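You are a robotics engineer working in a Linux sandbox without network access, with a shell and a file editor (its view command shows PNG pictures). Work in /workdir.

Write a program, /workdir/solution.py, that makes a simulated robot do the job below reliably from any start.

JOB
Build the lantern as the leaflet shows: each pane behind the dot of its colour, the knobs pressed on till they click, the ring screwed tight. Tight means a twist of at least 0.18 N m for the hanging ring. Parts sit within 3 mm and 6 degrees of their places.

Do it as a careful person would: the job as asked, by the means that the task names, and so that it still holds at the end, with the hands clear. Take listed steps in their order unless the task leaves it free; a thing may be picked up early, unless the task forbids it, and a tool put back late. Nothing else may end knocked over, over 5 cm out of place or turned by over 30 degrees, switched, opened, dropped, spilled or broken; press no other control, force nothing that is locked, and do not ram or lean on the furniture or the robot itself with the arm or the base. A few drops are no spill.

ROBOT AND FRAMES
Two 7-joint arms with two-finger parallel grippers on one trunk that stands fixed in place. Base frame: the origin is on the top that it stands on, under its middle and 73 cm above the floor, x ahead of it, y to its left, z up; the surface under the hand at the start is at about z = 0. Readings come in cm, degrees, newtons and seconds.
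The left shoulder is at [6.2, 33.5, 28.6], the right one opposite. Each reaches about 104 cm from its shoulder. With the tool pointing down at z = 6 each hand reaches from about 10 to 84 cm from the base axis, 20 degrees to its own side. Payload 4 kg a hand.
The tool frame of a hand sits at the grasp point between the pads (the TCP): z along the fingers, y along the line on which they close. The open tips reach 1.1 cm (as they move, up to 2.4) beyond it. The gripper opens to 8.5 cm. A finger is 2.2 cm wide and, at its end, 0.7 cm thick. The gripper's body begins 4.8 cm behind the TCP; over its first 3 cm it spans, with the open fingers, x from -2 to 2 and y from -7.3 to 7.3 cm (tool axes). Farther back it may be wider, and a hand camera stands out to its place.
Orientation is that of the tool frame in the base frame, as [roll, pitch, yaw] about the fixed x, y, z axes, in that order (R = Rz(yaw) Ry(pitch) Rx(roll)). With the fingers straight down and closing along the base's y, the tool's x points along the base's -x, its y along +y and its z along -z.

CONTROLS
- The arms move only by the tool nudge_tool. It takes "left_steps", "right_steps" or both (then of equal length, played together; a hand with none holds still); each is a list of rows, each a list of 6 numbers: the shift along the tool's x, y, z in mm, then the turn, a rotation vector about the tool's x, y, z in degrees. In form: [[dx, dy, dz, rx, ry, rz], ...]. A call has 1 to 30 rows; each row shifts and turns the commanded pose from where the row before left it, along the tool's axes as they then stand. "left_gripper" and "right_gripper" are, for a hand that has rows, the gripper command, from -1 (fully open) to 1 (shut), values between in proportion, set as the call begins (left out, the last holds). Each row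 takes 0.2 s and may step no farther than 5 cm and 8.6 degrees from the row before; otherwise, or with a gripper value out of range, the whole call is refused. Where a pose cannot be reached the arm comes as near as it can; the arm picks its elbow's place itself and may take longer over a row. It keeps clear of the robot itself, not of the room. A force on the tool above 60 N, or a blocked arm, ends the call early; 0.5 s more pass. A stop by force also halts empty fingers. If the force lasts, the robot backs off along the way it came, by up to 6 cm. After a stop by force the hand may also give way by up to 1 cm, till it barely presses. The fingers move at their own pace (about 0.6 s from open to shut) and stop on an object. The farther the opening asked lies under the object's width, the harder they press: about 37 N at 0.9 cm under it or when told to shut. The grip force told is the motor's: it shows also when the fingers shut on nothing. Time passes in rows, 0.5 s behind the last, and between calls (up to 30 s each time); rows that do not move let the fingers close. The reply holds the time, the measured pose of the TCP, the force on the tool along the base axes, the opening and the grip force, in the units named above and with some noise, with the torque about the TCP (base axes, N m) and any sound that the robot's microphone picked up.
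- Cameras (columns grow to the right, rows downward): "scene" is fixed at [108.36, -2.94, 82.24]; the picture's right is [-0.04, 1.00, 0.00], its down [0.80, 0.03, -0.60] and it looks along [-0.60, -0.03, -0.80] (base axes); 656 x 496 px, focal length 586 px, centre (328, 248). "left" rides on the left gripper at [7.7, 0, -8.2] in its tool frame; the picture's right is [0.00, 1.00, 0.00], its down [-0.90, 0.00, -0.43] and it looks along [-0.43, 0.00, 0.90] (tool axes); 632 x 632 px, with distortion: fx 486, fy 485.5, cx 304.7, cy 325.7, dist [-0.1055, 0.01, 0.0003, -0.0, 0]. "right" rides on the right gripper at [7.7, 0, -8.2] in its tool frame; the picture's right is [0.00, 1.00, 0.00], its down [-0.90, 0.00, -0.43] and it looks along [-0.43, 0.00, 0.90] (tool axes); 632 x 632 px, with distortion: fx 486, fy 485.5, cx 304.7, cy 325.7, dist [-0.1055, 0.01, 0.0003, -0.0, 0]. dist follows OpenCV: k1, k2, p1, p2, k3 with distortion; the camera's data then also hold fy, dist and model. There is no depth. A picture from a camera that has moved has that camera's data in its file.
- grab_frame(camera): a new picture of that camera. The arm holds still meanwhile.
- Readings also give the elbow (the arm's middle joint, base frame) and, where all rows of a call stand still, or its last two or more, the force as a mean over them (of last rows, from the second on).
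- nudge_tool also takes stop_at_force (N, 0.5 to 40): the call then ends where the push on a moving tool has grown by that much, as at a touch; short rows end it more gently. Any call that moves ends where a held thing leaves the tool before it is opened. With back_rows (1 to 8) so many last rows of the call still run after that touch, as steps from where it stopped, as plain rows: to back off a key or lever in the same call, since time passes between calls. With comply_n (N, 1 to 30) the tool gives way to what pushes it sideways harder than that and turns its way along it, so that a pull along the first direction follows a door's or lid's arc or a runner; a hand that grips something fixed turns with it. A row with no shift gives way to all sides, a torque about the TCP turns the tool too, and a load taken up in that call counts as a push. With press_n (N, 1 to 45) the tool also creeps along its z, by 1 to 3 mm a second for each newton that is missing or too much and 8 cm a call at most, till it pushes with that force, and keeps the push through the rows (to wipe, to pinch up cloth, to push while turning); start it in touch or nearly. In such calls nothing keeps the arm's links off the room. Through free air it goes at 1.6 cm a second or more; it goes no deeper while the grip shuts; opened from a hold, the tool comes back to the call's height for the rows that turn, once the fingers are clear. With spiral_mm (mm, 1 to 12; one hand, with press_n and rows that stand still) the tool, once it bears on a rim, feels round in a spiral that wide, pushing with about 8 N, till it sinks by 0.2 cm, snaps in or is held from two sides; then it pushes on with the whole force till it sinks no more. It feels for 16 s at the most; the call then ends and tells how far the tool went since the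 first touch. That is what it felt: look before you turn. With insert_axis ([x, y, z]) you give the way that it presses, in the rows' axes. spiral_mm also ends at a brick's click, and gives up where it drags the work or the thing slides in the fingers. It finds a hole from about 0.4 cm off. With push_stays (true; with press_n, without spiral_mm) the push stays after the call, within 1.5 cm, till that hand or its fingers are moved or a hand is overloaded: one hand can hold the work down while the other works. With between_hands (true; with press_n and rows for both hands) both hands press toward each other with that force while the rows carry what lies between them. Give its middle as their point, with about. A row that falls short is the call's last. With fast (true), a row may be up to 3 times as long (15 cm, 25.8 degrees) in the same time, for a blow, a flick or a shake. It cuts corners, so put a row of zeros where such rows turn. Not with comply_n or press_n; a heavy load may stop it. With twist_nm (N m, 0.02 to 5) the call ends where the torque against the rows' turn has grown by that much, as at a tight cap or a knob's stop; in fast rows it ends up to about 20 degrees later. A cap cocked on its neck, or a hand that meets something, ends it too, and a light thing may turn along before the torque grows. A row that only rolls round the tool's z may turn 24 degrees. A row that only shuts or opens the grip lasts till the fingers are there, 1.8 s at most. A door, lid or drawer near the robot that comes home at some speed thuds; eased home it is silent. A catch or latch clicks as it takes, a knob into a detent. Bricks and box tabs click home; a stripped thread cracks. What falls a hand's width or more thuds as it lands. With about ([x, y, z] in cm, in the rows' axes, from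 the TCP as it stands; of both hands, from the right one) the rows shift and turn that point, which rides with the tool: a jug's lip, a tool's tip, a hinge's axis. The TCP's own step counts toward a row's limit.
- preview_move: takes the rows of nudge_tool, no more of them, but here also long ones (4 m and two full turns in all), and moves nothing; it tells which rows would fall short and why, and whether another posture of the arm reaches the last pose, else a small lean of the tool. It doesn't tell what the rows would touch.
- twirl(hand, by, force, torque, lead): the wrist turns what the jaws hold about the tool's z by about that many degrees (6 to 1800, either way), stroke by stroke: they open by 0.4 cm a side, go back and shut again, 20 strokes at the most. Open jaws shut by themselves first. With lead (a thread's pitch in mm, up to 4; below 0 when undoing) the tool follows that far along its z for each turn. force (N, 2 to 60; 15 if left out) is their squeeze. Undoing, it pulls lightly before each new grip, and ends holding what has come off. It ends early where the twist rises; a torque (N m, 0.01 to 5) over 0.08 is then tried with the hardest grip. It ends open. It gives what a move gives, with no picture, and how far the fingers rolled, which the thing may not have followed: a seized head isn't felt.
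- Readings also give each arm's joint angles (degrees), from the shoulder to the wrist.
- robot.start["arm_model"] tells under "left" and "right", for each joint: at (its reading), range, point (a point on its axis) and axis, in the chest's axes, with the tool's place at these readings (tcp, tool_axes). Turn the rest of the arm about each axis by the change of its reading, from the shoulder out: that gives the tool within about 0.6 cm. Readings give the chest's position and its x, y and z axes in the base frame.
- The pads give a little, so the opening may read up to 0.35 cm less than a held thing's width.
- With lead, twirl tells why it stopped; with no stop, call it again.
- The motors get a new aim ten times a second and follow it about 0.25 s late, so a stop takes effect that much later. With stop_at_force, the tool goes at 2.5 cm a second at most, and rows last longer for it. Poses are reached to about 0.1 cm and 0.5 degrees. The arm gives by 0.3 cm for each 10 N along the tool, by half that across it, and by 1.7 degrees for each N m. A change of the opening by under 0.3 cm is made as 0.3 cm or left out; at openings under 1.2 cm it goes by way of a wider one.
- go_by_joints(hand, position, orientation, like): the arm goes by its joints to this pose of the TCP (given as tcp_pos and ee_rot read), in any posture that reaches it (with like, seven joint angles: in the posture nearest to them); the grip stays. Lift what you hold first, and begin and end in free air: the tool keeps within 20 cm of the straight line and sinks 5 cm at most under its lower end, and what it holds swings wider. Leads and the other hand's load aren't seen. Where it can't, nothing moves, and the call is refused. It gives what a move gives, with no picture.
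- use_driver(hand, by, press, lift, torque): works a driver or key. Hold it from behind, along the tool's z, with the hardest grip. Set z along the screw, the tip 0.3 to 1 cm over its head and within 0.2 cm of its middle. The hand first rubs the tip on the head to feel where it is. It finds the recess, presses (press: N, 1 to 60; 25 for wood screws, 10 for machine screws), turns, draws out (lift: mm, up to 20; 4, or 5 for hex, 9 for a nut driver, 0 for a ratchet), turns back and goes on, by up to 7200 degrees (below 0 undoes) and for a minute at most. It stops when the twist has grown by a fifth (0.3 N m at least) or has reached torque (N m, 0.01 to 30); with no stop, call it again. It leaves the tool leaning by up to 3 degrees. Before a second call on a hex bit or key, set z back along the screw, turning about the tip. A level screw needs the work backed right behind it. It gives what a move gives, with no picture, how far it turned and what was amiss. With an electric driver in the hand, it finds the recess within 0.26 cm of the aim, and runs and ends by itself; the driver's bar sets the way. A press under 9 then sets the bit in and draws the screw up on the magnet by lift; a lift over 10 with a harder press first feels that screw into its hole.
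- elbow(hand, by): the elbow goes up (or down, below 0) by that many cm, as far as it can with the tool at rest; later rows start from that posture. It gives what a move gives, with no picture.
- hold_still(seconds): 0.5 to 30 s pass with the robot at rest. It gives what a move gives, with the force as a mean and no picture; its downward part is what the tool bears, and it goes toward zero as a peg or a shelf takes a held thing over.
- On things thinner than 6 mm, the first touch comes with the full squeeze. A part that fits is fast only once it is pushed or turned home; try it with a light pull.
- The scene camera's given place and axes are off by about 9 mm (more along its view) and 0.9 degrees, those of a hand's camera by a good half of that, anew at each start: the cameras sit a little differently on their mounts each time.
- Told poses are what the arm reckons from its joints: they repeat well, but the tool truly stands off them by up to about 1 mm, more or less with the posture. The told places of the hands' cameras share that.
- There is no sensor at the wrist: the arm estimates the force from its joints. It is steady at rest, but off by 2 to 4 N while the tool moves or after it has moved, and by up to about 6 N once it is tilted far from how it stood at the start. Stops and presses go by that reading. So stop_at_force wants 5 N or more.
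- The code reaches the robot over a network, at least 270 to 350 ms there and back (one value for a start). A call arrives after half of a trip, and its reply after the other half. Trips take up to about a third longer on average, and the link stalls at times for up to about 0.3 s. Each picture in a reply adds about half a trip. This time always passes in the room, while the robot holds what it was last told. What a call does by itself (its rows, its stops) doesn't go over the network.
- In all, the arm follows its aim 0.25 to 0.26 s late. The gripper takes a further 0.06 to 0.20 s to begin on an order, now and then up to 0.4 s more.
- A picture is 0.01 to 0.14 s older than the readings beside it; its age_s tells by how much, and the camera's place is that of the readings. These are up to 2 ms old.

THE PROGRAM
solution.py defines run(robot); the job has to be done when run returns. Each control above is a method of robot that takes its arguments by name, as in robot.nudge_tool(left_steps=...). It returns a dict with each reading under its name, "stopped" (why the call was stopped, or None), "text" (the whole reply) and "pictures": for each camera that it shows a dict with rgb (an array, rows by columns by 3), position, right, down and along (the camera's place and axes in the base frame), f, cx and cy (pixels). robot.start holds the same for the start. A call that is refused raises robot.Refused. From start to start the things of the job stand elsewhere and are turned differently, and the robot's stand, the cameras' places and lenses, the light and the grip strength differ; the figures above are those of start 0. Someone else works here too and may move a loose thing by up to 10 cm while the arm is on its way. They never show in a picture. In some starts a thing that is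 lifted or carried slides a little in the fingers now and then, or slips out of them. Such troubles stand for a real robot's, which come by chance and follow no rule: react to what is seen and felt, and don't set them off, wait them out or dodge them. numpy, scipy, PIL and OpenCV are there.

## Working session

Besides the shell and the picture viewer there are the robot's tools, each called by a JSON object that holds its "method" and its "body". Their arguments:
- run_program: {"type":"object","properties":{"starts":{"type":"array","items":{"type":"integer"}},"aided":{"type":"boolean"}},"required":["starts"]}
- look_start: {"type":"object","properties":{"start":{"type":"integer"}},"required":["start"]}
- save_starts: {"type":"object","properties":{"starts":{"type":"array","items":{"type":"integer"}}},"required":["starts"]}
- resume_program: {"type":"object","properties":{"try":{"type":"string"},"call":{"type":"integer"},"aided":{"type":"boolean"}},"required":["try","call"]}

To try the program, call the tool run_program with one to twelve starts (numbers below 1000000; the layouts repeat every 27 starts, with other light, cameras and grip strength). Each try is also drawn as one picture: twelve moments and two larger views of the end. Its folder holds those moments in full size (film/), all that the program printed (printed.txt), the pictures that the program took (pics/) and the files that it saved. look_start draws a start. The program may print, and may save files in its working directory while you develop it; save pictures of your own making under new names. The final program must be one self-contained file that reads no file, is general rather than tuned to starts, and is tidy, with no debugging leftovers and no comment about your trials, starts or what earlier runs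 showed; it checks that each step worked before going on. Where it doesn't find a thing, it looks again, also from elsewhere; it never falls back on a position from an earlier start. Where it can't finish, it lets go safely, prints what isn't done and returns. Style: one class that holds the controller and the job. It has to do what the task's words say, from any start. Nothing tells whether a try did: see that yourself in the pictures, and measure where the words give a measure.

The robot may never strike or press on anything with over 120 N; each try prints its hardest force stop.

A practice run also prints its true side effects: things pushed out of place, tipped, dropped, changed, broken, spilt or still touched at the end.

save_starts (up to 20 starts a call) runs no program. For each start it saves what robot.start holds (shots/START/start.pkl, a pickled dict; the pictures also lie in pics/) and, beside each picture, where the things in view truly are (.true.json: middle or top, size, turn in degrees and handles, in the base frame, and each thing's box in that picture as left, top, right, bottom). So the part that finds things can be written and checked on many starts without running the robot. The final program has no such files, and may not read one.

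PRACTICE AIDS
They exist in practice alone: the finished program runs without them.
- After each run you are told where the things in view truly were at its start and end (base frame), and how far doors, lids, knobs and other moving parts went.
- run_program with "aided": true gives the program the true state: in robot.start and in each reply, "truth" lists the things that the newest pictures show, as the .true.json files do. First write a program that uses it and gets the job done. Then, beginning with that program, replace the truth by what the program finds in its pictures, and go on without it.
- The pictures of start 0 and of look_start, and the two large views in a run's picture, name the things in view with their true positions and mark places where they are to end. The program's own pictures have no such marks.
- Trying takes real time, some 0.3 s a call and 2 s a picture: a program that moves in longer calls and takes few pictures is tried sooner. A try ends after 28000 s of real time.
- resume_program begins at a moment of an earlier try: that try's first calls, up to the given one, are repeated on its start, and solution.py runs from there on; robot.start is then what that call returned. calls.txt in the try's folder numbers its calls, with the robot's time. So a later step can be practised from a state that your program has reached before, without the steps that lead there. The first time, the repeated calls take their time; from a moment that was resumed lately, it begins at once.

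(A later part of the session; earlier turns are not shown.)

```bash
cd /workdir && cat src/b_vision.py
```

```text
# ---------------------------------------------------------------- the hand

OPEN = 8.5
CAMERA_MOUNT = pose_of([7.7, 0, -8.2], np.array([-0.9, 0, -0.43]), [-0.43, 0, 0.9])


def finger_reach(width):
    """How far the finger tips pass the TCP at this opening."""
    return math.sqrt(5.75 ** 2 - (width / 2 - 0.55) ** 2) - 3.32


@functools.lru_cache(maxsize=None)
def hand_shape(millimetres):
    inner, tip = millimetres / 20, finger_reach(millimetres / 10)
    finger = [box((-1.1, 1.1), (inner, inner + 0.75), (tip - 3.8, tip)),
              np.vstack([box((-0.8, 0.8), (inner + 0.5, inner + 1.2), (tip - 1.2,)),
                         box((-1.3, 1.3), (inner + 0.1, inner + 1.6), (tip - 4.0,))]),
              np.vstack([box((-1.95, 1.95), (inner, inner + 1.6), (tip - 4.4,)), box((-1.95, 1.95), (0.8, 3.8), (-9.0,))]),
              np.vstack([box((-1.35, 1.35), (inner, inner + 1.6), (tip - 4.0,)),
                         box((-1.35, 1.35), (inner + 3.3,), (tip - 4.8, tip - 6.0)),
                         box((-1.35, 1.35), (0.8, 6.8), (-9.0,))])]
    front = finger + [piece * [1, -1, 1] for piece in finger] + [box((-3.2, 3.2), (-3.0, 3.0), (-9.0, -6.2))]
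    back = [lathe((4.9, -9.0), (4.9, -36.0), sides=8), box((3.0, 10.4), (-2.8, 2.8), (-13.5, -7.2))]
    return SimpleNamespace(**vars(shape(front + back, 3.0)), front=shape(front, 3.0), tips=np.vstack(front[0:8:4]))


def gripper(width):
    """The hand in its tool frame at an opening: fingers, links and body in front, then wrist and camera."""
    return hand_shape(round(10 * float(np.clip(width, 0, OPEN))))


# ---------------------------------------------------------------- pictures

TABLE_TINT = np.array([0.875, 1.0, 0.9], np.float32)
CELL = 0.4
GRID = np.stack(np.meshgrid(np.arange(0, 100, CELL), np.arange(-76, 64, CELL), [0.0], indexing='ij'), axis=-1)[:, :, 0]
MATERIALS = {
    'gold': lambda warm, yellow, light: ramp(yellow - warm / 3, 0.17, 0.32) * band(warm, 0.04, 0.42, 0.1),
    'red': lambda warm, yellow, light: ramp(warm - yellow, 0.04, 0.22) * ramp(warm, 0.12, 0.25),
    'green': lambda warm, yellow, light: ramp(yellow - 0.8 * warm, 0.23, 0.42) * ramp(warm, 0.18, 0.06),
    'blue': lambda warm, yellow, light: ramp(yellow, 0.0, -0.17),
    'copper': lambda warm, yellow, light: ramp(warm, 0.26, 0.36) * band(yellow, 0.1, 0.28, 0.07),
    'wax': lambda warm, yellow, light: (
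        band(warm, 0.0, 0.11, 0.06) * band(yellow, 0.1, 0.21, 0.04) * ramp(light, 0.4, 0.6)),
    'steel': lambda warm, yellow, light: (
        band(warm, -0.04, 0.04, 0.06) * ramp(yellow, 0.12, 0.06) * ramp(light, 0.3, 0.6)),
    'table': lambda warm, yellow, light: (
        band(warm, -0.17, -0.09, 0.04) * band(yellow, 0.06, 0.15, 0.04) * ramp(light, 0.4, 0.6)),
    'wood': lambda warm, yellow, light: (
        band(warm, 0.17, 0.3, 0.04) * band(yellow, 0.1, 0.22, 0.05) * ramp(light, 0.8, 0.65)),
    'paper': lambda warm, yellow, light: (
        band(warm, -0.03, 0.06, 0.04) * band(yellow, -0.03, 0.06, 0.04) * ramp(light, 0.55, 0.8)),
}


def ramp(values, zero, one):
    return np.clip((values - zero) / (one - zero), 0, 1)


def band(values, low, high, soft):
    return ramp(values, low - soft, low) * ramp(values, high + soft, high)


def table_colour(rgb):
    """The mean colour of the mint table top in a picture, or None if little of it shows."""
    pixels = cv2.blur(rgb, (5, 5))[::4, ::4].reshape(-1, 3).astype(np.float32) + 1
    red, blue = pixels[:, 0] / pixels[:, 1], pixels[:, 2] / pixels[:, 1]
    mint = (red > 0.76) & (red < 0.945) & (blue > 0.76) & (blue < 1.0) & (pixels[:, 1] > 95)
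    return np.median(pixels[mint], axis=0) if mint.mean() > 0.08 else None


def likeness(view, material):
    """For each pixel, from 0 to 255, how much it looks like a material."""
    if material not in view.maps:
        r, g, b = cv2.split(cv2.GaussianBlur(view.rgb.astype(np.float32), (3, 3), 0.6) * view.gain)
        top = np.maximum(np.maximum(r, g), b) + 0.04
        view.maps[material] = (255 * MATERIALS[material]((r - g) / top, (g - b) / top, g)).astype(np.uint8)
    return view.maps[material]


def project(view, points, camera=None):
    """Base-frame points in pixels of an ideal lens, counted from the picture's centre."""
    camera = view.camera if camera is None else camera
    local = (points - camera[:3, 3]) @ camera[:3, :3]
    return view.focus * local[..., :2] / np.maximum(local[..., 2:], 0.5)


def to_pixels(view, ideal):
    k1, k2, p1, p2, _ = view.distortion
    x, y = np.moveaxis(ideal / view.focus, -1, 0)
    r2 = np.minimum(x * x + y * y, 2.0)
    scale = 1 + k1 * r2 + k2 * r2 * r2
    bent = [x * scale + 2 * p1 * x * y + p2 * (r2 + 2 * x * x), y * scale + p1 * (r2 + 2 * y * y) + 2 * p2 * x * y]
    return (np.stack(bent, axis=-1) * view.focus + view.centre).astype(np.float32)


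def sample(image, pixels):
    """The image's values, scaled to 1, at a 2-D array of pixel places; zero outside it."""
    return cv2.remap(image, pixels, None, cv2.INTER_LINEAR) / np.float32(255)


def uncovered(view, screens):
    """Where a picture shows none of these (shape, pose) pairs."""
    free = np.full(view.rgb.shape[:2], 255, np.uint8)
    for thing, pose in screens + view.screens:
        for piece in thing.bulk:
            pixels = to_pixels(view, project(view, carry(pose, piece))).clip(-3000, 3000)
            cv2.fillConvexPoly(free, cv2.convexHull(pixels.round().astype(np.int32)), 0)
    return cv2.erode(free, np.ones((7, 7)))


def outline(view, kind, pose, spacing=3.0):
    """Points of a thing's outline in a picture: in its own frame, with normals and materials."""
    ideal = project(view, carry(pose, kind.points)).clip(-2000, 2000)
    corner = np.clip(ideal.min(axis=0), -450, 450) - 4
    size = (np.clip(ideal.max(axis=0), -450, 450) + 5 - corner).astype(int)
    ideal = (ideal - corner).astype(np.float32)
    materials = list(dict.fromkeys(material for material, _, _ in kind.pieces))
    masks = np.zeros((len(materials), size[1] * 2, size[0] * 2), np.uint8)
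    edges = []
    for material, first, last in kind.pieces:
        hull = cv2.convexHull(ideal[first:last], returnPoints=False)[:, 0] + first
        cv2.fillConvexPoly(masks[materials.index(material)], (ideal[hull] * 32).astype(np.int32), 1, shift=4)
        edges += zip(hull, [*hull[1:], hull[0]], itertools.repeat(materials.index(material)))
    a, b, numbers = np.array(edges).T
    step = ideal[b] - ideal[a]
    length = np.minimum(np.linalg.norm(step, axis=1), 1000)
    ends = np.cumsum(length)
    places = np.arange(spacing / 2, ends[-1], spacing)
    edge = np.searchsorted(ends, places)
    share = 1 - (ends[edge] - places)[:, None] / length[edge, None]
    normals = step[edge, ::-1] * [1, -1] / np.linalg.norm(step[edge], axis=1)[:, None]
    column, row = np.round(2 * (ideal[a[edge]] + share * step[edge] + 1.2 * normals)).astype(int).T
    keep = (column >= 0) & (row >= 0) & (column < masks.shape[2]) & (row < masks.shape[1])
    keep[keep] = masks[numbers[edge][keep], row[keep], column[keep]] == 0
    points = kind.points[a[edge]] * (1 - share) + kind.points[b[edge]] * share
    return points[keep], normals[keep], np.array(materials)[numbers[edge][keep]]


def match_edges(view, kind, pose, reach, screens):
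    """Looks across a thing's expected outline, up to reach cm, for the edge of its material."""
    points, normals, materials = outline(view, kind, pose)
    world = carry(pose, points)
    ideal = project(view, world)
    pixels = to_pixels(view, ideal)
    keep = np.all((pixels > 6) & (pixels < np.array(view.rgb.shape[1::-1]) - 7), axis=1)
    for thing, place in screens + view.screens + ([(kind, pose)] if kind.opaque else []):
        local = inverse(place)
        keep[keep] = ~behind(thing.body, carry(local, view.camera[:3, 3]), carry(local, world[keep]))
    points, normals, materials, ideal = points[keep], normals[keep], materials[keep], ideal[keep]
    zoom = view.focus[0] / distance(view.camera, pose)
    reach = int(np.clip(round(reach * zoom), 3, 24))
    offsets = np.arange(-reach - 3, reach + 4.0)
    profiles = np.zeros((len(points), len(offsets)), np.float32)
    lines = to_pixels(view, ideal[:, None] + normals[:, None] * offsets[:, None])
    for material in set(materials):
        profiles[materials == material] = sample(likeness(view, material), lines[materials == material])
    fall = ndimage.correlate1d(profiles, np.array([0.4, 0.6, 0, -0.6, -0.4]), axis=1)[:, 2:-2]
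    best = np.argmax(fall[:, 1:-1] * (1 - 0.4 * np.abs(offsets[3:-3]) / (reach + 1)), axis=1)
    before, peak, after = (fall[np.arange(len(best)), best + i] for i in range(3))
    offset = best - reach + np.clip((after - before) / (2 * np.maximum(2 * peak - before - after, 1e-3)), -0.5, 0.5)
    weight = ramp(peak, 0.15, 0.45)
    return SimpleNamespace(view=view, points=points, normals=normals, reach=reach, weight=weight,
                           found=ideal + normals * offset[:, None],
                           borne=weight * ramp(np.abs(offset) / max(1, 0.04 * zoom), 2.5, 1.2))


def misfit(match, pose, camera=None):
    """How many pixels the outline at a pose lies off the matched edges."""
    return np.sum((project(match.view, carry(pose, match.points), camera) - match.found) * match.normals, axis=1)


def robust_fit(errors, weights, values, slack, scale):
    """Gauss-Newton steps that shrink errors(values), heed outliers little and keep values near zero."""
    for _ in range(3):
        error = errors(values)
        slopes = np.column_stack([(errors(values + 0.01 * e) - error) / 0.01 for e in np.eye(len(values))])
        weighted = slopes.T * (0.3 * weights / (1 + (error / scale) ** 2) ** 2)
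        stiffness = np.diag(1 / np.square(slack))
        values = values - np.linalg.solve(weighted @ slopes + stiffness, weighted @ error + stiffness @ values)
    return values


def agreement(views, kind, pose, screens, reach=0.12, doubt=8):
    """The share of a thing's visible outline that the pictures bear out; so many points are counted
    against it in any case."""
    borne = np.concatenate([match_edges(view, kind, pose, reach, screens).borne for view in views])
    return float(borne.sum() / (len(borne) + doubt))


def fit(views, kind, pose, slack, screens, hinge=None, reach=0.7):
    """Fits a thing's pose to pictures. slack: how far it may well shift along and turn about the axes
    of hinge. A seventh unknown takes up by how many pixels the pictures swell its outline."""
    hinge = shift(pose[:3, 3]) if hinge is None else hinge
    local = inverse(hinge) @ pose

    def posed(values):
        return hinge @ shift(values[:3]) @ turn(values[3:6]) @ local

    values = np.zeros(7)
    for span in np.geomspace(reach, 0.1, 5):
        matches = [match_edges(view, kind, posed(values), span, screens) for view in views]
        values = robust_fit(
            lambda v: np.concatenate([misfit(match, posed(v)) for match in matches]) + v[6],
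            np.concatenate([match.weight for match in matches]), values, (*slack, 0.7),
            np.concatenate([np.full(len(match.weight), 0.5 * match.reach) for match in matches]))
    return posed(values), agreement(views, kind, posed(values), screens)


def window(centre, radius):
    """The part of the grid round a point."""
    return GRID[np.abs(GRID[:, 0, 0] - centre[0]) < radius][:, np.abs(GRID[0, :, 1] - centre[1]) < radius]


def cells(points):
    """The grid cells under points."""
    index = np.round((np.asarray(points)[..., :2] - GRID[0, 0, :2]) / CELL).astype(int)
    return tuple(np.moveaxis(np.clip(index, 0, np.array(GRID.shape[:2]) - 1), -1, 0))


def disc(radius):
    size = 2 * round(radius / CELL) + 1
    return cv2.getStructuringElement(cv2.MORPH_ELLIPSE, (size, size))


def layers(views, grid, screens):
    """Returns layer(material, level): a map that tells for each cell of a grid, at the height
    level * CELL, how much the pictures agree on that material there."""
    masks = [uncovered(view, screens) for view in views]

    @functools.lru_cache(maxsize=None)
    def layer(material, level):
        pixels = [to_pixels(view, project(view, grid + level * CELL * Z)) for view in views]
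        seen = [sample(mask, places) for mask, places in zip(masks, pixels)]
        votes = sum(sample(likeness(view, material), p) * s for view, p, s in zip(views, pixels, seen))
        return votes / np.maximum(sum(seen), min(2, len(views)))
    return layer


def guesses(layer, grid, kind, region, supports, fallen=False):
    """Poses within a region of a grid where a thing's core points lie in its materials, best first."""
    found = []
    for rest, support in itertools.product(kind.rests + (kind.falls if fallen else []), supports):
        score = np.zeros(region.shape, np.float32)
        for material, point in kind.core:
            i, j, level = np.round((carry(rest, point) + support * Z) / CELL).astype(int)
            score += np.roll(layer(material, level), (-i, -j), axis=(0, 1))
        score = (cv2.GaussianBlur(score, (3, 3), 0.6) - 0.7 * cv2.blur(score, (15, 15))) * region / len(kind.core)
        for _ in range(3 if len(kind.rests) > 3 else 8):
            i, j = np.unravel_index(np.argmax(score), score.shape)
            found.append((score[i, j], shift(grid[i, j] + support * Z) @ rest))
            score[max(i - 5, 0):i + 6, max(j - 5, 0):j + 6] = 0
    return [pose for score, pose in sorted(found, key=lambda f: -f[0]) if score > 0.1]


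def with_holder(kind, pose, screens):
    """The screens, and the holder that may hide the foot of a standing thing."""
    return screens + [(kind.holder, pose)] if kind.holder and tilt(pose) < 12 else screens


def settled(kind, pose):
    """The nearest pose in which a thing rests on the table or on a board."""
    rest = min(kind.rests, key=lambda rest: abs(tilt(rest) - tilt(pose)))
    axis, middle = 0 if stands(rest) else 2, kind.corners.mean(axis=0)
    rest = turn(Z, bearing(pose[:3, axis]) - bearing(rest[:3, axis])) @ rest
    offset = carry(pose, middle) - carry(rest, middle)
    return moved(rest, [*offset[:2], BOARD if offset[2] > BOARD / 2 else 0.0])


def fit_at_rest(views, kind, pose, screens, reach=0.7):
    """Fits a loose thing, taking it to rest on the table or a board unless it clearly does not."""
    screens = with_holder(kind, pose, screens)
    slack = (1, 1, 0.5, 10, 10, 20) if len(views) > 1 else (1, 1, 0.02, 0.2, 0.2, 20)
    pose, quality = fit(views, kind, pose, slack, screens, reach=reach)
    rest = settled(kind, pose)
    if abs(tilt(rest) - tilt(pose)) < 15 and distance(rest, pose) < 0.9:
        rest, borne = fit(views, kind, rest, (1, 1, 0.03, 0.01, 0.01, 20), screens, reach=0.3)
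        if borne > quality - 0.06:
            return rest, borne
    return pose, quality


def detect(views, kind, grid, region, screens, fallen):
    """The pose within a region of a grid at which a thing best explains the pictures, and how well. One
    that may have fallen is also looked for aslant and on top of the holders."""
    supports = (0.0, BOARD, BOARD + 2) if fallen else (0.0, BOARD)
    poses = guesses(layers(views, grid, screens), grid, kind, region, supports, fallen)[:60]
    poses.sort(key=lambda pose: -agreement(views, kind, pose, with_holder(kind, pose, screens), 0.3))
    fits = [fit_at_rest(views, kind, pose, screens) for pose in poses[:14 if fallen else 5]]
    if fits and fallen and kind.falls:
        best = max(fits, key=lambda found: found[1])[0]
        fits += [fit_at_rest(views, kind, best @ shift(slide * Z), screens) for slide in (-2.4, -1.2, 1.2, 2.4)]
    return max(fits, key=lambda found: found[1], default=(None, 0.0))


def blobs(mask, least_area):
    """The connected patches of a grid mask that cover at least this many square cm."""
    labels, count = ndimage.label(mask)
    return [labels == i for i in range(1, count + 1) if np.sum(labels == i) * CELL ** 2 >= least_area]


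def hull_of(mask):
    filled = np.zeros(mask.shape, np.uint8)
    if mask.any():
        cv2.fillConvexPoly(filled, cv2.convexHull(cv2.findNonZero(mask.astype(np.uint8))), 1)
    return filled > 0


def opened(mask, radius):
    return cv2.morphologyEx(mask.astype(np.uint8), cv2.MORPH_OPEN, disc(radius)) > 0


def leaflet_heights(points):
    """How high the leaflet stands over the points of its footprint: it rises from the long side that
    faces away from the robot."""
    outward = max((heading(yaw) for yaw in range(-90, 90, 2)),
                  key=lambda way: np.sum(points @ way > np.max(points @ way) - 2.5))
    return np.minimum(3 + 1.5 * (np.max(points @ outward) - points @ outward), 26)


def chart(views, screens):
    """Maps the table: its extent, where it is bare, and how high boards and bulky things stand on it."""
    layer = layers(views, GRID, screens)
    nothing = np.zeros(GRID.shape[:2], bool)
    bare = layer('table', 0) > 0.3
    top = hull_of(functools.reduce(np.logical_or, blobs(opened(bare, 0.8), 120), nothing))
    wood = cv2.blur(layer('wood', 2), (5, 5)) > 0.4
    boards = functools.reduce(np.logical_or, map(hull_of, blobs(opened(wood & top, 1.2), 150)), nothing)
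    taken = nothing.copy()
    for thing, pose in screens:
        under = nothing.copy()
        under[cells(carry(pose, thing.corners))] = True
        taken |= hull_of(under)
    heights = BOARD * cv2.erode(boards.astype(np.uint8), disc(1.0))
    for patch in blobs(opened(top & ~bare & ~boards & ~taken, 3.0), 280):
        patch = hull_of(patch)
        heights[patch] = leaflet_heights(GRID[patch]) if layer('paper', 0)[patch].mean() > 0.2 else 12.0
    return SimpleNamespace(top=top, bare=bare & top, heights=heights)
```

```bash
cd /workdir && cat dev/mk.py dev/debug.py tmp/lg.sh tmp/ed.py tmp/mock.py; ls runs/023_start18 | head -30
```

```text
"""mk.py [final] [-v] [-s statefile] [-e experiment.py]"""
import sys,glob,base64
a=sys.argv[1:]
src=''.join(open(f).read() for f in sorted(glob.glob('/workdir/src/*.py')))
if 'final' not in a:
    src+=open('/workdir/dev/debug.py').read()
    src+=f"VERBOSE = {'-v' in a}\n"
    st=base64.b64encode(open(a[a.index('-s')+1],'rb').read()).decode() if '-s' in a else ''
    src+=f"STATE = {st!r}\n"
    if '-e' in a: src+=open(a[a.index('-e')+1]).read()
compile(src,'solution.py','exec')
open('/workdir/solution.py','w').write(src)


# ================================================================ DEV ONLY
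import pickle, time, traceback, base64, zlib
KINDS = {k.name: k for k in [FRAME, CANDLESTICK, PAN, CANDLE, ROOF, KNOB, CROWN, HOOD, RING, *PANES.values()]}
def desc(T): return 'None' if T is None else f"({T[0,3]:.2f} {T[1,3]:.2f} {T[2,3]:.2f} tilt {tilt(T):.1f} yaw {bearing(T[:3,0]):.1f} ax {bearing(T[:3,2]):.0f})"
DBG = SimpleNamespace(n=0, depth=0, fits=[], views={}, b=None, t0=time.time(), quiet=0)
_print = print
LOGF = open('log.txt', 'w')
def say(*a): _print(f'[{DBG.n}]' + ' ' * DBG.depth, *a, flush=True, file=LOGF)
def print(*a):
    say('PRINT', *a)
    if 'Trace' in str(a[0]): _print(f'[{DBG.n}]', a[0][-600:])
    elif not QUIET or str(a[0]).startswith(('Not', 'All', 'FAILED')): _print(f'[{DBG.n}]', str(a[0])[:80])
QUIET = False
def pack_screens(ss): return [(s.name if hasattr(s, 'name') else 'holder' if s is HOLDER else None, p) for s, p in ss]
_fit = fit
def fit(views, kind, pose, slack, screens, hinge=None, reach=0.7):
    r = _fit(views, kind, pose, slack, screens, hinge, reach); axes = np.eye(3) if hinge is None else hinge[:3, :3]
    DBG.fits.append(dict(n=DBG.n, views=[(v.n, v.camera) for v in views], kind=kind.name, pose=pose, slack=slack, screens=pack_screens(screens), hinge=hinge, reach=reach, out=r[0], q=r[1]))
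    if not DBG.quiet:
        o, a = difference(pose, r[0])
        say(f'fit#{len(DBG.fits)-1} {kind.name} v{[v.n for v in views]} q {r[1]:.2f} d {(o @ axes).round(2)} {(a @ axes).round(1)} -> {desc(r[0])}')
    return r
class Spy:
    def __init__(s, robot): s.r = robot; s.start = robot.start; s.Refused = robot.Refused
    def __getattr__(s, k):
        def f(**a):
            try: r = getattr(s.r, k)(**a)
            except s.Refused as e: say('REFUSED', k, str(e)[:150]); raise
            DBG.n += 1
            b = DBG.b
            if k != 'grab_frame' and b.hand and (r['stopped'] or DBG.verbose):
                h = b.hand
                say(k, {x: y for x, y in a.items() if not x.endswith('steps') and x not in ('like', 'position', 'orientation')}, 't', r['time_s'], r[h + '_tcp_pos'], r[h + '_ee_rot'], 'F', r[h + '_ft_force'], 'T', r[h + '_wrist_torque'], 'w', r[h + '_grip_width'], (r['stopped'] or '').replace('the force on the tool changed by as much as was asked', 'FORCE').split('; the commanded pose now lies')[0][:250])
            if k != 'grab_frame':
                extra = [l for l in r['text'].split('\n') if l and not l.startswith(('time_s', 'left_', 'right_', 'chest', 'stopped', 'truth', 'left joints', 'right joints', 'hardest press', 'stops so far'))]
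                if extra: say('TEXT', ' | '.join(extra)[:400])
            return r
        return f
def _wrap(name, quiet=False):
    g = getattr(LanternBuilder, name)
    def f(self, *a, **k):
        tag = ' '.join(x.kind.name for x in a if hasattr(x, 'kind'))
        if name == 'install': checkpoint(self, tag)
        n0 = len(DBG.fits); t = time.process_time(); DBG.depth += 1; DBG.quiet += quiet
        try: r = g(self, *a, **k)
        finally: DBG.depth -= 1; DBG.quiet -= quiet
        x = ''
        if name in ('spot', 'sits'): x = f'{r} {desc(a[0].pose)} q {max([f["q"] for f in DBG.fits[n0:] if f["kind"] == a[0].kind.name], default=0):.2f}'
        if name == 'sits': x += f' views {len(a[1])} off {(a[0].pose - self.place_of(a[0].goal))[:3, 3].round(2)}'
        if name == 'twist_borne': x = f'{r:.2f}'
        if name == 'push_home': x = f'clicked {self.clicked}'
        if name == 'plan': x = r and f'cost {r.cost:.2f} {r.hand} h {r.way.height} hold {r.hold[:3, 3].round(2)} axis {r.hold[:3, 2].round(2)}'
        if name == 'calibrate': x = f'{self.hand} {np.round(np.concatenate(difference(np.eye(4), self.mounts[self.hand])), 2)} {desc(self.frame.pose)}'
        if name == 'sight_frame': x = f'{desc(r[0])} {r[1]:.2f}'
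        if name == 'slide_on': x = f'short {(self.tool[:3, 3] - a[1][:3, 3]).round(2)}'
        if name == 'set_down': x = ''
        if name in ('take', 'clasp', 'hand_over'): x = f'width {self.width} hold {self.load.hold[:3, 3].round(2)}'
        if name in ('track', 'check_hold'): x = r
        say(f'= {name} {tag} {x} [{time.process_time() - t:.1f}s cpu, sim {self.reading["time_s"]}, real {time.time() - DBG.t0:.0f}]')
        return r
    setattr(LanternBuilder, name, f)
for _n in ('spot', 'calibrate', 'find_frame'): _wrap(_n, True)
for _n in ('plan', 'take', 'slide_on', 'sits', 'install', 'set_down', 'search', 'let_go', 'find_lantern', 'survey', 'aim', 'twist_borne', 'push_home', 'screw_tight', 'shove', 'hand_over', 'clasp'): _wrap(_n)
_attempt = LanternBuilder.attempt
def attempt(self, subject, action, *a):
    def g(*a):
        try: action(*a)
        except RuntimeError: raise
        except Exception: print(traceback.format_exc()); raise
    return _attempt(self, subject, g, *a)
LanternBuilder.attempt = attempt
_look = LanternBuilder.look
def look(self, camera=None):
    v = _look(self, camera); v.n = DBG.n
    DBG.views[v.n] = {**{k: x for k, x in vars(v).items() if k not in ('rgb', 'maps', 'screens')}, 'tool': self.tool, 'width': self.width}
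    return v
LanternBuilder.look = look
def state_of(b):
    def thing(p): return {**vars(p), 'tried': [([id(g) for g in p.kind.grips].index(id(w)), t) for w, t in getattr(p, 'tried', [])], 'kind': p.kind.name, **{k: next((i for i, s in enumerate(SEATS) if s is getattr(p, k, None)), None) for k in ('seat', 'goal')}}
    d = {k: v for k, v in vars(b).items() if k not in ('robot', 'reading', 'frame', 'parts', 'load', 'loads', 'survey')}
    return dict(d=d, frame=thing(b.frame), parts=[thing(p) for p in b.parts], n=DBG.n)
def restore(b, st):
    def thing(d): return SimpleNamespace(**{'origin': None, 'sure': True, **d, 'tried': [(KINDS[d['kind']].grips[t[0]], t[1]) for t in d.get('tried', []) if isinstance(t, tuple)], 'kind': KINDS[d['kind']], **{k: None if d[k] is None else SEATS[d[k]] for k in ('seat', 'goal')}})
    vars(b).update(st['d']); b.frame = thing(st['frame']); b.parts = [thing(p) for p in st['parts']]; b.loads = {}
    for a in b.arms.values(): a.columns = np.vstack([COLUMN + a.points[0] * [1, side, 0] for side in (1, -1)])
def checkpoint(b, tag):
    say('CHECKPOINT', tag)
    open(f'state_{DBG.n}.z', 'wb').write(zlib.compress(pickle.dumps(state_of(b))))
def run(robot):
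    DBG.verbose = VERBOSE
    if STATE:
        st = pickle.loads(zlib.decompress(base64.b64decode(STATE)))
        b = LanternBuilder.__new__(LanternBuilder); b.robot, b.reading = Spy(robot), robot.start; restore(b, st); DBG.n = st['n']
        b.survey = lambda: None
    else:
        b = LanternBuilder(Spy(robot))
    DBG.b = b
    try:
        EXPERIMENT(b) if EXPERIMENT else b.run()
    except Exception:
        print(traceback.format_exc())
    finally:
        pickle.dump(dict(fits=DBG.fits, views=DBG.views, table=b.table), open('log.pkl', 'wb'))
EXPERIMENT = None
np.set_printoptions(suppress=True)
#!/bin/bash
# lg.sh run from to [grep]
awk -F'[][]' -v a=$2 -v b=$3 '$2>=a && $2<=b' /workdir/runs/$1*/log.txt | grep -v "so far" | grep -E "${4:-.}" | sed -E "s/'insert_axis': \[[^]]*\]//; s/nudge_tool/n/; s/go_by_joints \{[^}]*\}/GO/; s/'stop_at_force'/sf/; s/(_gripper': -?[01]\.[0-9]{2})[0-9]*/\1/; s/\[[0-9.]+s cpu.*//; s/ +/ /g; s/, / /g" | cut -c1-${W:-170}
def edit(path, *pairs):
    p='/workdir/'+path; s=open(p).read()
    for a,b in zip(pairs[::2],pairs[1::2]):
        assert s.count(a)==1, (s.count(a), a)
        s=s.replace(a,b)
    open(p,'w').write(s)
def method(name, new, path='src/d_job.py', indent='    '):
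    "replace a def (method or function) by new text"
    import re
    p='/workdir/'+path; s=open(p).read()
    m=re.search(r'^'+indent+r'def '+name+r'\(.*?(?=^'+(indent+r'(?:def |@|# ---)|^\S' if indent else r'(?!\s|$)')+r'|\Z)', s, re.S|re.M)
    assert m, name
    old=m.group(0); tail=old[len(old.rstrip('\n')):]
    s=s[:m.start()]+(new.strip('\n')+tail if new.strip() else '')+s[m.end():]
    open(p,'w').write(s)
exec(open('/workdir/tmp/t6.py').read().split("if __name__")[0])
class Mock:
    class Refused(Exception): pass
    def __init__(s,b):
        s.b=b; s.T={h:pose_of(b.arms[h].shoulder*[1,1,0]+38*heading(35*g)+40*Z,heading(35*g-90),-Z) for h,g in (('left',1),('right',-1))}; s.w={h:8.5 for h in HANDS}; s.n=0; s.t=0; s.turn=0; s.target={}
    def rd(s,stopped=None,text=''):
        r=dict(stopped=stopped,text=text,time_s=s.t); s.n+=1
        for h in HANDS:
            T=s.T[h]; a=SimpleNamespace(**{**vars(s.b.arms[h]),'floor':np.zeros(GRID.shape[:2])}); j=solve(a,T)
            if j is None: print('   !! unreachable',h,desc(T)); j=np.zeros(7)
            r.update({h+'_tcp_pos':T[:3,3].tolist(),h+'_ee_rot':Rotation.from_matrix(T[:3,:3]).as_euler('xyz',degrees=True).tolist(),h+'_grip_width':s.w[h],h+'_joint angles':j.tolist(),h+'_ft_force':[-1,-2,20],h+'_wrist_torque':[0,0,.4*(s.turn>2200 and s.w[h]<1)]})
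        return r
    def nudge_tool(s,**a):
        h='left' if 'left_steps' in a else 'right'; rows=a[h+'_steps']; json.dumps(a); assert 1<=len(rows)<=30
        if h+'_gripper' in a: s.w[h]=max((1-a[h+'_gripper'])/2*8.5, s.target.get(h) or 0)
        for r in rows:
            assert np.linalg.norm(r[:3])<=50 and (np.linalg.norm(r[3:])<=8.6 or not any(r[:5]) and abs(r[5])<=24),r
            s.T[h]=s.T[h]@shift(np.array(r[:3])/10)@turn(r[3:]); s.t+=.2
            if 'press_n' in a: s.turn+=r[5]
            if 'twist_nm' in a and s.turn>2200: return s.rd('torque')
        s.t+=1
        return s.rd(text='heard: snap\n' if a.get('press_n',0)>30 else '')
    def go_by_joints(s,**a):
        json.dumps(a); T=shift(a['position']); T[:3,:3]=Rotation.from_euler('xyz',a['orientation'],degrees=True).as_matrix(); s.T[a['hand']]=T; s.t+=3; return s.rd()
    def hold_still(s,seconds): s.t+=1; return s.rd()
b=builder(sys.argv[1]); m=b.robot=Mock(b); b.reading=m.rd(); b.aimed=b.tool; b.clicked=False; b.doubts=[]
b.search=lambda part:setattr(part,"sure",True); b.survey=lambda:None; b.look=lambda:1; b.refine=lambda part,views:part.pose; b.check_hold=lambda v:None; b.track=lambda v:True
def fit(views,kind,pose,*a,**k): return pose, 0.9-0.01*pose[2,3]
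g0=b.grasp
def grasp(way,tool): m.target[b.hand]=way.width; return g0(way,tool)
b.grasp=grasp
r0=b.release
def release(*a): m.target[b.hand]=None; r0(*a)
b.release=release
i0=b.install
def install(part,step): i0(part,step); print(part.kind.name,bool(part.seat),m.n,round(m.t),flush=True)
b.install=install
s0=b.slide_on; fails=[2,9,10]; cnt=[0]
def slide_on(goal,tool):
    cnt[0]+=1
    if cnt[0] in fails and goal.host: raise RuntimeError('test')
    return s0(goal,tool)+(0.5 if cnt[0] in (4,5) else 0)
b.slide_on=slide_on
b.run()
calls.txt
film
film.png
log.pkl
log.txt
pics
printed.txt
solution.py
state_111.z
state_134.z
state_158.z
state_181.z
state_204.z
state_244.z
state_248.z
state_292.z
state_316.z
state_339.z
state_363.z
state_387.z
state_411.z
state_452.z
state_487.z
state_526.z
state_564.z
state_590.z
state_620.z
state_65.z
state_88.z
```

```bash
cd /workdir && W=210 bash tmp/lg.sh 023_start57 452 470; echo ------; W=210 bash tmp/lg.sh 023_start78 648 690
```

```text
[452] fit#506 knob v[452] q 0.58 d [0. 0.09 0. ] [-0.1 0. -0.1] -> (61.21 -8.31 3.01 tilt 0.3 yaw -157.4 ax -157)
[452] fit#507 knob v[452] q 0.80 d [-0.12 -0.01 0.27] [0. 0.7 0. ] -> (61.14 -8.15 2.77 tilt 0.7 yaw -157.4 ax -90)
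[453] n {sf: 10} t 1077.7 [61.83 -10.31 4.32] [179.7 -60.0 112.8] F [-0.2 1.0 -3.2] T [0.15 0.26 -0.03] w 1.48 
[454] n {sf: 7.0} t 1080.8 [61.85 -10.34 2.12] [179.8 -60.0 112.8] F [0.2 -1.2 -1.3] T [0.12 0.42 0.0] w 1.48 stopped in row 12 (right hand): FORCE
[454] = slide_on knob short [-0.07 0.01 0.17] 
[455] n {'right_gripper': 0.48} t 1082.4 [61.85 -10.34 2.11] [179.8 -60.0 112.8] F [0.4 -0.4 -1.2] T [0.01 0.37 0.02] w 2.2 
[456] n {} t 1083.9 [62.87 -12.75 3.6] [179.8 -60.0 112.7] F [-1.3 0.7 -2.3] T [0.06 0.17 -0.13] w 2.2 
[456] = set_down 
[456] = install knob 
[456] CHECKPOINT knob
[456] = plan knob cost 4.72 right h 0.95 hold [0.08 0. 2.85] axis [ 0.71 0. -0.71] 
[457] n {'right_gripper': -1.0} t 1086.7 [62.87 -12.74 3.6] [179.8 -60.0 112.8] F [-1.2 0.9 -2.3] T [0.06 0.17 -0.11] w 8.53 
[458] n {} t 1090.2 [62.84 -12.84 26.66] [179.8 -59.9 112.7] F [0.0 -1.0 -1.5] T [0.09 0.2 0.05] w 8.53 
[459] GO t 1094.5 [61.14 -24.12 26.26] [-179.9 -0.5 60.0] F [-0.7 0.0 -0.7] T [-0.34 0.04 -0.11] w 8.53 
[460] n {sf: 10} t 1097.8 [61.15 -24.13 20.43] [-179.8 -0.5 60.1] F [-1.4 -3.0 0.8] T [0.25 -0.17 0.06] w 8.53 
[461] fit#508 knob v[461] q 0.80 d [-0.11 0.04 0. ] [ 0. 0. -5.1] -> (59.61 -28.94 1.54 tilt 90.0 yaw -118.6 ax 151)
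[461] fit#509 knob v[461] q 0.80 d [0. 0. 0.] [0. 0. 0.] -> (59.61 -28.94 1.55 tilt 90.0 yaw -118.6 ax 151)
[462] n {} t 1099.9 [61.17 -24.12 26.28] [-179.9 -0.5 60.1] F [0.5 -2.5 1.2] T [0.25 0.24 0.05] w 8.53 
[463] GO t 1104.2 [54.67 -26.31 27.46] [179.6 45.1 151.0] F [-0.2 -2.6 2.3] T [0.18 0.38 0.24] w 8.53 
[464] n {'right_gripper': 0.27} t 1106.0 [54.69 -26.29 27.45] [-179.9 45.0 151.4] F [1.2 -1.4 2.9] T [-0.02 0.52 0.06] w 3.1 
[465] n {sf: 10} t 1114.3 [54.71 -26.31 9.81] [179.7 44.5 151.4] F [-1.3 -1.2 1.9] T [-0.18 0.05 0.21] w 3.1 stopped in row 13 (right hand): FORCE
[465] PRINT knob: a move was cut short: stopped in row 13 (right hand): the force on the tool changed by as much as was asked; the commanded pose now lies on the row's line as far along as the tool got
[465] = let_go 
[465] CHECKPOINT knob
[465] = plan knob None 
[465] = plan knob None 
[465] = plan knob None 
[465] = plan knob None 
[465] = plan knob cost 1.00 right h 0.95 hold [0.95 0. 1.88] axis [-1. 0. -0.] 
[466] n {'right_gripper': -1.0} t 1118.9 [54.74 -26.32 9.85] [179.9 44.9 151.5] F [0.8 -2.5 3.8] T [0.12 0.48 0.15] w 8.53 
[467] n {} t 1121.8 [54.75 -26.26 27.45] [179.9 44.9 151.5] F [0.6 -1.4 3.9] T [0.33 0.6 -0.09] w 8.53 
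[468] GO t 1126.5 [59.42 -26.91 26.47] [179.9 -10.5 59.9] F [-0.1 -1.2 -0.4] T [-0.01 0.04 0.05] w 8.53 
[469] n {sf: 10} t 1129.7 [59.43 -26.91 21.06] [-180.0 -10.5 60.0] F [0.6 1.3 0.2] T [-0.3 0.19 0.07] w 8.53 
[470] fit#510 knob v[470] q 0.81 d [-0.04 0.02 0. ] [ 0. 0. -0.5] -> (59.58 -28.92 1.55 tilt 90.0 yaw -119.1 ax 151)
[470] fit#511 knob v[470] q 0.81 d [0. 0. 0.] [0. 0. 0.1] -> (59.58 -28.92 1.55 tilt 90.0 yaw -119.0 ax 151)
------
[648] n {sf: 10} t 1808.9 [22.96 44.86 19.66] [-179.9 -0.4 99.8] F [-0.4 0.4 3.5] T [0.21 0.07 0.0] w 8.53 
[649] fit#624 crown v[649] q 0.89 d [-0.01 0.05 0. ] [-0. -0. 1.3] -> (23.85 39.91 0.00 tilt 0.0 yaw 5.0 ax 107)
[649] fit#625 crown v[649] q 0.90 d [-0. 0. 0.01] [-0. -0. 0.7] -> (23.85 39.91 0.01 tilt 0.0 yaw 5.7 ax 105)
[650] n {} t 1811.4 [22.98 44.91 26.35] [180.0 -0.4 99.8] F [-1.9 -1.4 3.0] T [0.28 -0.14 0.01] w 8.53 
[651] GO t 1815.9 [26.51 40.59 26.69] [179.9 29.9 15.0] F [0.9 -0.4 2.1] T [0.08 -0.14 -0.08] w 8.53 
[652] n {'left_gripper': -0.37} t 1817.8 [26.49 40.58 26.68] [179.9 29.9 15.0] F [0.9 -0.4 2.1] T [0.08 -0.14 -0.1] w 5.83 
[653] n {sf: 10} t 1826.8 [26.49 40.59 6.84] [180.0 29.9 15.1] F [0.7 -0.2 3.0] T [-0.03 -0.2 -0.04] w 5.83 
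[654] fit#626 crown v[649 654] q 0.87 d [-0.01 -0.03 -0.02] [-0.4 1.3 3.4] -> (23.83 39.88 -0.01 tilt 1.4 yaw 7.2 ax 20)
[654] fit#627 crown v[649 654] q 0.85 d [ 0. 0. -0.02] [-0. 0. 0.2] -> (23.86 39.89 -0.02 tilt 0.0 yaw 7.4 ax 20)
[655] n {sf: 10} t 1829.6 [25.23 40.27 4.68] [180.0 29.9 15.1] F [1.6 1.6 2.2] T [-0.04 -0.06 0.22] w 5.83 
[656] n {sf: 7.0} t 1831.8 [24.33 40.06 2.99] [179.9 29.9 15.1] F [2.2 0.7 2.8] T [0.09 0.05 0.03] w 5.83 stopped in row 7 (left hand): FORCE
[657] n {'left_gripper': -0.37} t 1833.2 [24.34 40.06 2.99] [179.9 29.9 15.1] F [1.8 0.6 2.6] T [0.09 0.06 0.01] w 5.83 
[658] n {} t 1834.7 [25.78 40.48 5.56] [180.0 29.9 15.1] F [-0.1 0.1 1.7] T [0.04 -0.11 -0.11] w 5.83 
[658] PRINT crown: the fingers met something
[658] = let_go 
[658] CHECKPOINT crown
[658] = plan crown cost 3.07 left h 0.65 hold [1.08 0. 2.32] axis [-0.5 -0. -0.87] 
[659] n {'left_gripper': -1.0} t 1839.8 [25.77 40.48 5.55] [180.0 29.9 15.1] F [0.0 0.0 1.7] T [0.05 -0.09 -0.13] w 8.53 
[660] n {} t 1843.2 [25.69 40.45 26.71] [179.9 29.9 15.0] F [-0.4 0.3 1.3] T [0.18 -0.23 0.04] w 8.53 
[661] GO t 1851.1 [22.56 40.99 26.47] [-180.0 -10.5 140.0] F [0.3 0.3 2.8] T [-0.03 0.07 0.03] w 8.53 
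[662] n {sf: 10} t 1854.6 [22.54 41.0 20.21] [-180.0 -10.6 139.9] F [1.3 0.3 2.1] T [0.1 0.17 -0.02] w 8.53 
[663] fit#628 crown v[663] q 0.94 d [-0.04 0.03 0. ] [-0. -0. 2.3] -> (23.82 39.92 -0.01 tilt 0.0 yaw 6.0 ax 134)
[663] fit#629 crown v[663] q 0.95 d [-0.01 0. 0.01] [-0. -0. 1.2] -> (23.81 39.93 0.01 tilt 0.0 yaw 7.2 ax 134)
[664] n {} t 1857.1 [22.56 40.97 26.5] [179.9 -10.5 139.9] F [-0.2 0.6 0.8] T [-0.02 -0.02 0.08] w 8.53 
[665] GO t 1863.9 [25.17 42.29 26.7] [-180.0 29.9 60.1] F [1.0 0.7 1.3] T [0.0 -0.25 -0.18] w 8.53 
[666] n {'left_gripper': -0.37} t 1865.6 [25.17 42.29 26.7] [-180.0 29.9 60.1] F [1.0 0.6 1.3] T [0.04 -0.26 -0.17] w 5.83 
[667] n {sf: 10} t 1874.6 [25.17 42.27 6.86] [-180.0 29.9 60.2] F [0.2 0.3 2.4] T [0.08 -0.21 -0.13] w 5.83 
[668] fit#630 crown v[663 668] q 0.86 d [ 0.07 -0.06 -0.05] [-2. 0.5 3.6] -> (23.87 39.87 -0.04 tilt 2.0 yaw 7.3 ax 77)
[668] fit#631 crown v[663 668] q 0.82 d [-0. 0.01 -0.05] [-0. 0. 0.1] -> (23.88 39.90 -0.05 tilt 0.0 yaw 7.3 ax 56)
[669] n {sf: 10} t 1877.4 [24.55 41.15 4.62] [-179.9 29.9 60.2] F [1.3 -0.2 2.7] T [0.15 -0.12 -0.1] w 5.83 
[670] n {sf: 7.0} t 1879.6 [24.18 40.36 3.0] [179.9 29.9 60.2] F [-0.4 2.2 3.3] T [-0.1 -0.14 -0.22] w 5.83 stopped in row 7 (left hand): FORCE
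[671] n {'left_gripper': -0.37} t 1881.1 [24.19 40.37 3.0] [179.9 29.9 60.1] F [-0.5 2.1 3.5] T [-0.11 -0.15 -0.21] w 5.83 
[672] n {} t 1882.6 [24.92 41.75 5.61] [-180.0 29.8 60.2] F [0.1 2.1 0.5] T [-0.11 -0.13 0.0] w 5.83 
[672] PRINT crown: the fingers met something
[672] = let_go 
[672] CHECKPOINT crown
[672] = plan crown cost 3.19 left h 0.65 hold [1.07 0. 2.32] axis [-0.5 -0. -0.87] 
[673] n {'left_gripper': -1.0} t 1887.8 [24.92 41.73 5.6] [-180.0 29.9 60.2] F [0.1 2.2 0.6] T [-0.12 -0.15 0.0] w 8.53 
[674] n {} t 1891.3 [24.82 41.61 26.72] [180.0 29.9 60.1] F [0.7 2.7 1.5] T [-0.09 -0.06 -0.1] w 8.53 
[675] GO t 1893.0 [27.99 47.07 26.48] [179.8 9.5 59.7] F [0.6 1.5 2.3] T [-0.35 -0.07 -0.11] w 8.53 
[676] n {sf: 10} t 1897.4 [27.99 47.09 18.42] [179.8 9.5 59.8] F [0.3 1.0 3.3] T [0.03 -0.07 -0.06] w 8.53 
[677] fit#632 crown v[677] q 0.84 d [-0.04 -0.01 0. ] [-0. 0. 3.1] -> (23.83 39.89 -0.05 tilt 0.1 yaw 6.9 ax 57)
[677] fit#633 crown v[677] q 0.84 d [0.02 0.04 0.01] [-0. 0. 0.1] -> (23.85 39.93 0.01 tilt 0.0 yaw 6.9 ax 56)
[678] n {} t 1900.1 [27.98 47.07 26.49] [179.8 9.4 59.7] F [-1.2 1.3 1.7] T [-0.11 -0.22 0.03] w 8.53 
[679] GO t 1903.5 [26.21 38.51 26.74] [180.0 30.1 -30.2] F [-1.0 -1.0 2.7] T [0.02 -0.28 -0.1] w 8.53 
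[680] n {'left_gripper': -0.37} t 1905.2 [26.21 38.51 26.74] [-179.9 30.0 -30.1] F [-1.0 -0.7 3.0] T [0.0 -0.33 -0.08] w 5.83 
[681] n {sf: 10} t 1914.2 [26.18 38.62 6.82] [-179.9 30.1 -30.0] F [0.3 -1.4 2.4] T [0.21 -0.2 0.02] w 5.83 
[682] fit#634 crown v[677 682] q 0.73 d [-0.09 -0.05 0.02] [0.6 1.1 3.8] -> (23.75 39.87 0.02 tilt 1.2 yaw 7.5 ax -25)
[682] fit#635 crown v[677 682] q 0.70 d [-0. 0. 0.02] [0. 0. 0.] -> (23.77 39.87 0.02 tilt 0.0 yaw 7.5 ax -35)
[683] n {sf: 10} t 1917.0 [25.05 39.14 4.65] [-179.9 30.1 -30.0] F [-0.5 0.3 3.2] T [-0.12 -0.35 -0.04] w 5.83 
[684] n {sf: 7.0} t 1919.0 [23.96 39.73 2.48] [-179.8 30.1 -30.0] F [0.4 -0.5 1.8] T [0.07 -0.08 0.04] w 5.83 
[685] n {'left_gripper': 0.23} t 1920.9 [23.96 39.72 2.48] [-179.8 30.1 -30.0] F [0.5 -0.5 2.0] T [0.05 -0.07 0.05] w 4.25 
[685] = clasp crown width 4.25 hold [1.02 0. 2.25] 
[686] n {sf: 10} t 1923.2 [24.0 39.76 5.59] [-179.8 30.1 -30.0] F [0.3 -1.2 1.6] T [0.27 -0.12 -0.22] w 4.25 
[686] = take crown width 4.25 hold [1.02 0. 2.25] 
[687] n {} t 1926.8 [23.97 39.68 27.69] [-179.9 30.1 -30.1] F [0.1 -2.3 1.6] T [0.33 -0.12 -0.29] w 4.25 
[688] GO t 1931.6 [50.26 -0.83 29.84] [-179.7 29.9 -160.9] F [-0.3 -0.3 2.0] T [0.1 0.3 -0.24] w 4.19 
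[689] fit#636 crown v[689] q 0.31 d [0. 0.04 0. ] [-0.2 -0. -1.1] -> (50.47 -0.72 27.38 tilt 0.6 yaw -126.2 ax 88)
[689] fit#637 crown v[689] q 0.55 d [0.04 0.03 0.08] [-0. -1.2 -0.3] -> (50.47 -0.69 27.29 tilt 1.2 yaw -125.9 ax 165)
[689] fit#638 roof v[689] q 0.76 d [ 0.03 0.2 -0.06] [ 0.2 0.1 -0.6] -> (48.02 -1.40 13.82 tilt 0.2 yaw 18.2 ax -50)
[690] n {sf: 10} t 1935.2 [47.8 -1.56 25.84] [179.6 29.8 -163.1] F [-0.8 0.9 3.0] T [-0.25 0.16 -0.12] w 4.19 
```

```bash
cd /workdir && cat tmp/v2.py tmp/fits.py tmp/t6.py tmp/t11.py
```

```text
exec(open('/workdir/tmp/off.py').read())
L=Log(sys.argv[1]); ns=[n for n in sorted(L.d['views']) if int(sys.argv[2])<=n<=int(sys.argv[3])]; print(ns)
sz=int(sys.argv[4]) if len(sys.argv)>4 else 400
ims=[]
for n in ns[:12]:
    im=cv2.resize(L.view(n).rgb[:,:,::-1].copy(),(sz,sz),interpolation=cv2.INTER_AREA); cv2.putText(im,str(n),(3,14),0,.5,(0,0,255),1); ims.append(im)
grid(ims,min(len(ims),1300//sz))
"fits.py run size cols i[:mat] ..."
exec(open('/workdir/tmp/off.py').read())
L=Log(sys.argv[1]); ims=[]
for a in sys.argv[4:]:
    i,_,mat=a.partition(':'); f=L.fit(int(i))
    for v in f.views[-2:]: ims.append(draw(v,[(f.kind,f.out)],f.screens,int(sys.argv[2]),'auto',mat or None,f'#{i} v{v.n} {f.kind.name} {f.q:.2f}'))
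grid(ims,int(sys.argv[3]))
exec(open('/workdir/tmp/off.py').read())
def builder(run,n=None):
    L=Log(run); n=n or min(int(f.split('_')[-1][:-2]) for f in glob.glob(L.dir+'/**/state_*',recursive=True)); st=L.state(n); b=LanternBuilder.__new__(LanternBuilder)
    def thing(d): return SimpleNamespace(**{'tries':0, 'origin':None, **d, 'tried':[], 'kind': KINDS[d['kind']], **{k: None if d.get(k) is None else SEATS[d[k]] for k in ('seat','goal')}})
    vars(b).update(st['d']); b.frame = thing(st['frame']); b.parts = [thing(p) for p in st['parts']]; b.loads = {}
    s=int(L.dir.split('start')[-1]); f=f'/workdir/shots/{s}/start.pkl'
    if not hasattr(b.arms['left'],'spin'):
        start=pickle.load(open(f,'rb')); b.arms={h:read_arm(start,h) for h in HANDS}
    for a in b.arms.values(): a.columns=np.vstack([COLUMN + a.points[0] * [1, side, 0] for side in (1, -1)])
    b.frame.sure=True
    b.update_floor(); b.log=L
    return b
def trial(b,part,goals):
    for i in range(4):
        t=time.time(); b.update_floor(); p0=part.pose
        r=b.choose(part,goals)
        if not r:
            for along in b.ways_out(part):
                if ps:=b.pushers(part,along): break
            else: print('  '*i+part.kind.name,desc(part.pose),'FAIL','%.1fs'%(time.time()-t)); return goals[0]
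            c,h,tool=min(ps,key=lambda p:p[0]); print('  '*i+part.kind.name,desc(part.pose),f'SHOVE {bearing(along):.0f} {h} cost {c:.2f}',desc(tool),'%.1fs'%(time.time()-t)); part.pose=moved(part.pose,SHOVE*along); continue
        c,g,pose=b.placing(b.arms[r.hand],part,r.hold,r.way,r.goals); tool=part.pose@inverse(r.hold); t2=pose@inverse(r.hold)
        print('  '*i+part.kind.name,desc(part.pose),f'cost {r.cost:.2f} (place {c:.2f}) {r.hand} h {r.way.height} w {r.way.width} aside {carry(r.hold,r.way.height*Z)[0]:.2f} lean {180-tilt(tool):.0f}->{180-tilt(t2):.0f} to {"seat" if g.host else "air %s"%pose[:3,3].round() if g.onward is not None else "stand" if stands(pose) else "lie"}','j7 %.0f'%solve(b.arms[r.hand],t2)[6] if part.kind is RING else '','%.1fs'%(time.time()-t),flush=True)
        if g.host: return g
        if g.onward is not None:
            o=OTHER[r.hand]; way=part.kind.grips[0]; t3=pose@inverse(g.onward); part.pose=pose
            gp=gap(gripper(way.width+1.6),t3,carry(t2,gripper(r.way.width).skin)); gq=gap(gripper(r.way.width+.7),t2,carry(t3,gripper(way.width).skin))
            n=b.placing(b.arms[o],part,g.onward,way,goals)
            print('  '*i+'   onward',o,desc(t3),'strain %.2f gaps %.2f %.2f'%(strain(b.arms[o],t3),gp,gq),'seat cost',n and round(n[0],2),'giver',desc(t2))
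            return n[1] if n else goals[0]
        part.pose=settled(part.kind,pose)
    return goals[0]
def dry(b,steps=range(2,11)):
    for step in range(2,11):
        while waiting := [part for part in b.parts if not part.seat and b.seats_for(part, step)]:
            part=min(waiting,key=b.turn_of); g=trial(b,part,b.seats_for(part,step)) if step in steps and part.pose is not None else b.seats_for(part,step)[0]
            part.seat=part.goal=g; part.pose=b.place_of(g)
if __name__=='__main__':
    for r in sys.argv[2:]: print('==',r); dry(builder(r),eval(sys.argv[1]))
import glob,re,sys,numpy as np
for d in sorted(sum([glob.glob(f'/workdir/runs/{a}*') for a in sys.argv[1:]],[])):
    L=open(d+'/log.txt').read().split('\n'); prev=None; note=[]; held=False
    for l in L:
        if '= take' in l: held=True; note=[]
        m=re.search(r'^\[(\d+)\].*fit#(\d+) (.*) v\[(\d+)\] q ([\d.]+) d \[([^\]]*)\] \[([^\]]*)\]',l)
        if m and held:
            cur=(m[3],m[4],float(m[5]),np.array(m[6].split(),float),np.array(m[7].split(),float))
            if prev and prev[:2]==cur[:2] and cur[2]>max(prev[2]+.1,.55) and np.linalg.norm(cur[3])>.3: note.append(f'#{m[2]} q {prev[2]}->{cur[2]} dx {cur[3][0]} dz {cur[3][2]} r {cur[4][1]}')
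            prev=cur
        if 'spiral_mm' in l: note.append('SPIRAL')
        m=re.search(r'^\[(\d+)\].*= slide_on (.*) short \[([^\]]*)\]',l)
        if m:
            s=float(m[3].split()[2])
            if note or abs(s)>.4 and m[2] not in('knob',): print(d[-11:],m[1],m[2],'short',s,note)
            note=[]
        if '= sits' in l or '= let_go' in l: held=False
```

```bash
cd /workdir && python3 tmp/v2.py 023_start78 649 682 420
```

```text
[649, 654, 663, 668, 677, 682]
```

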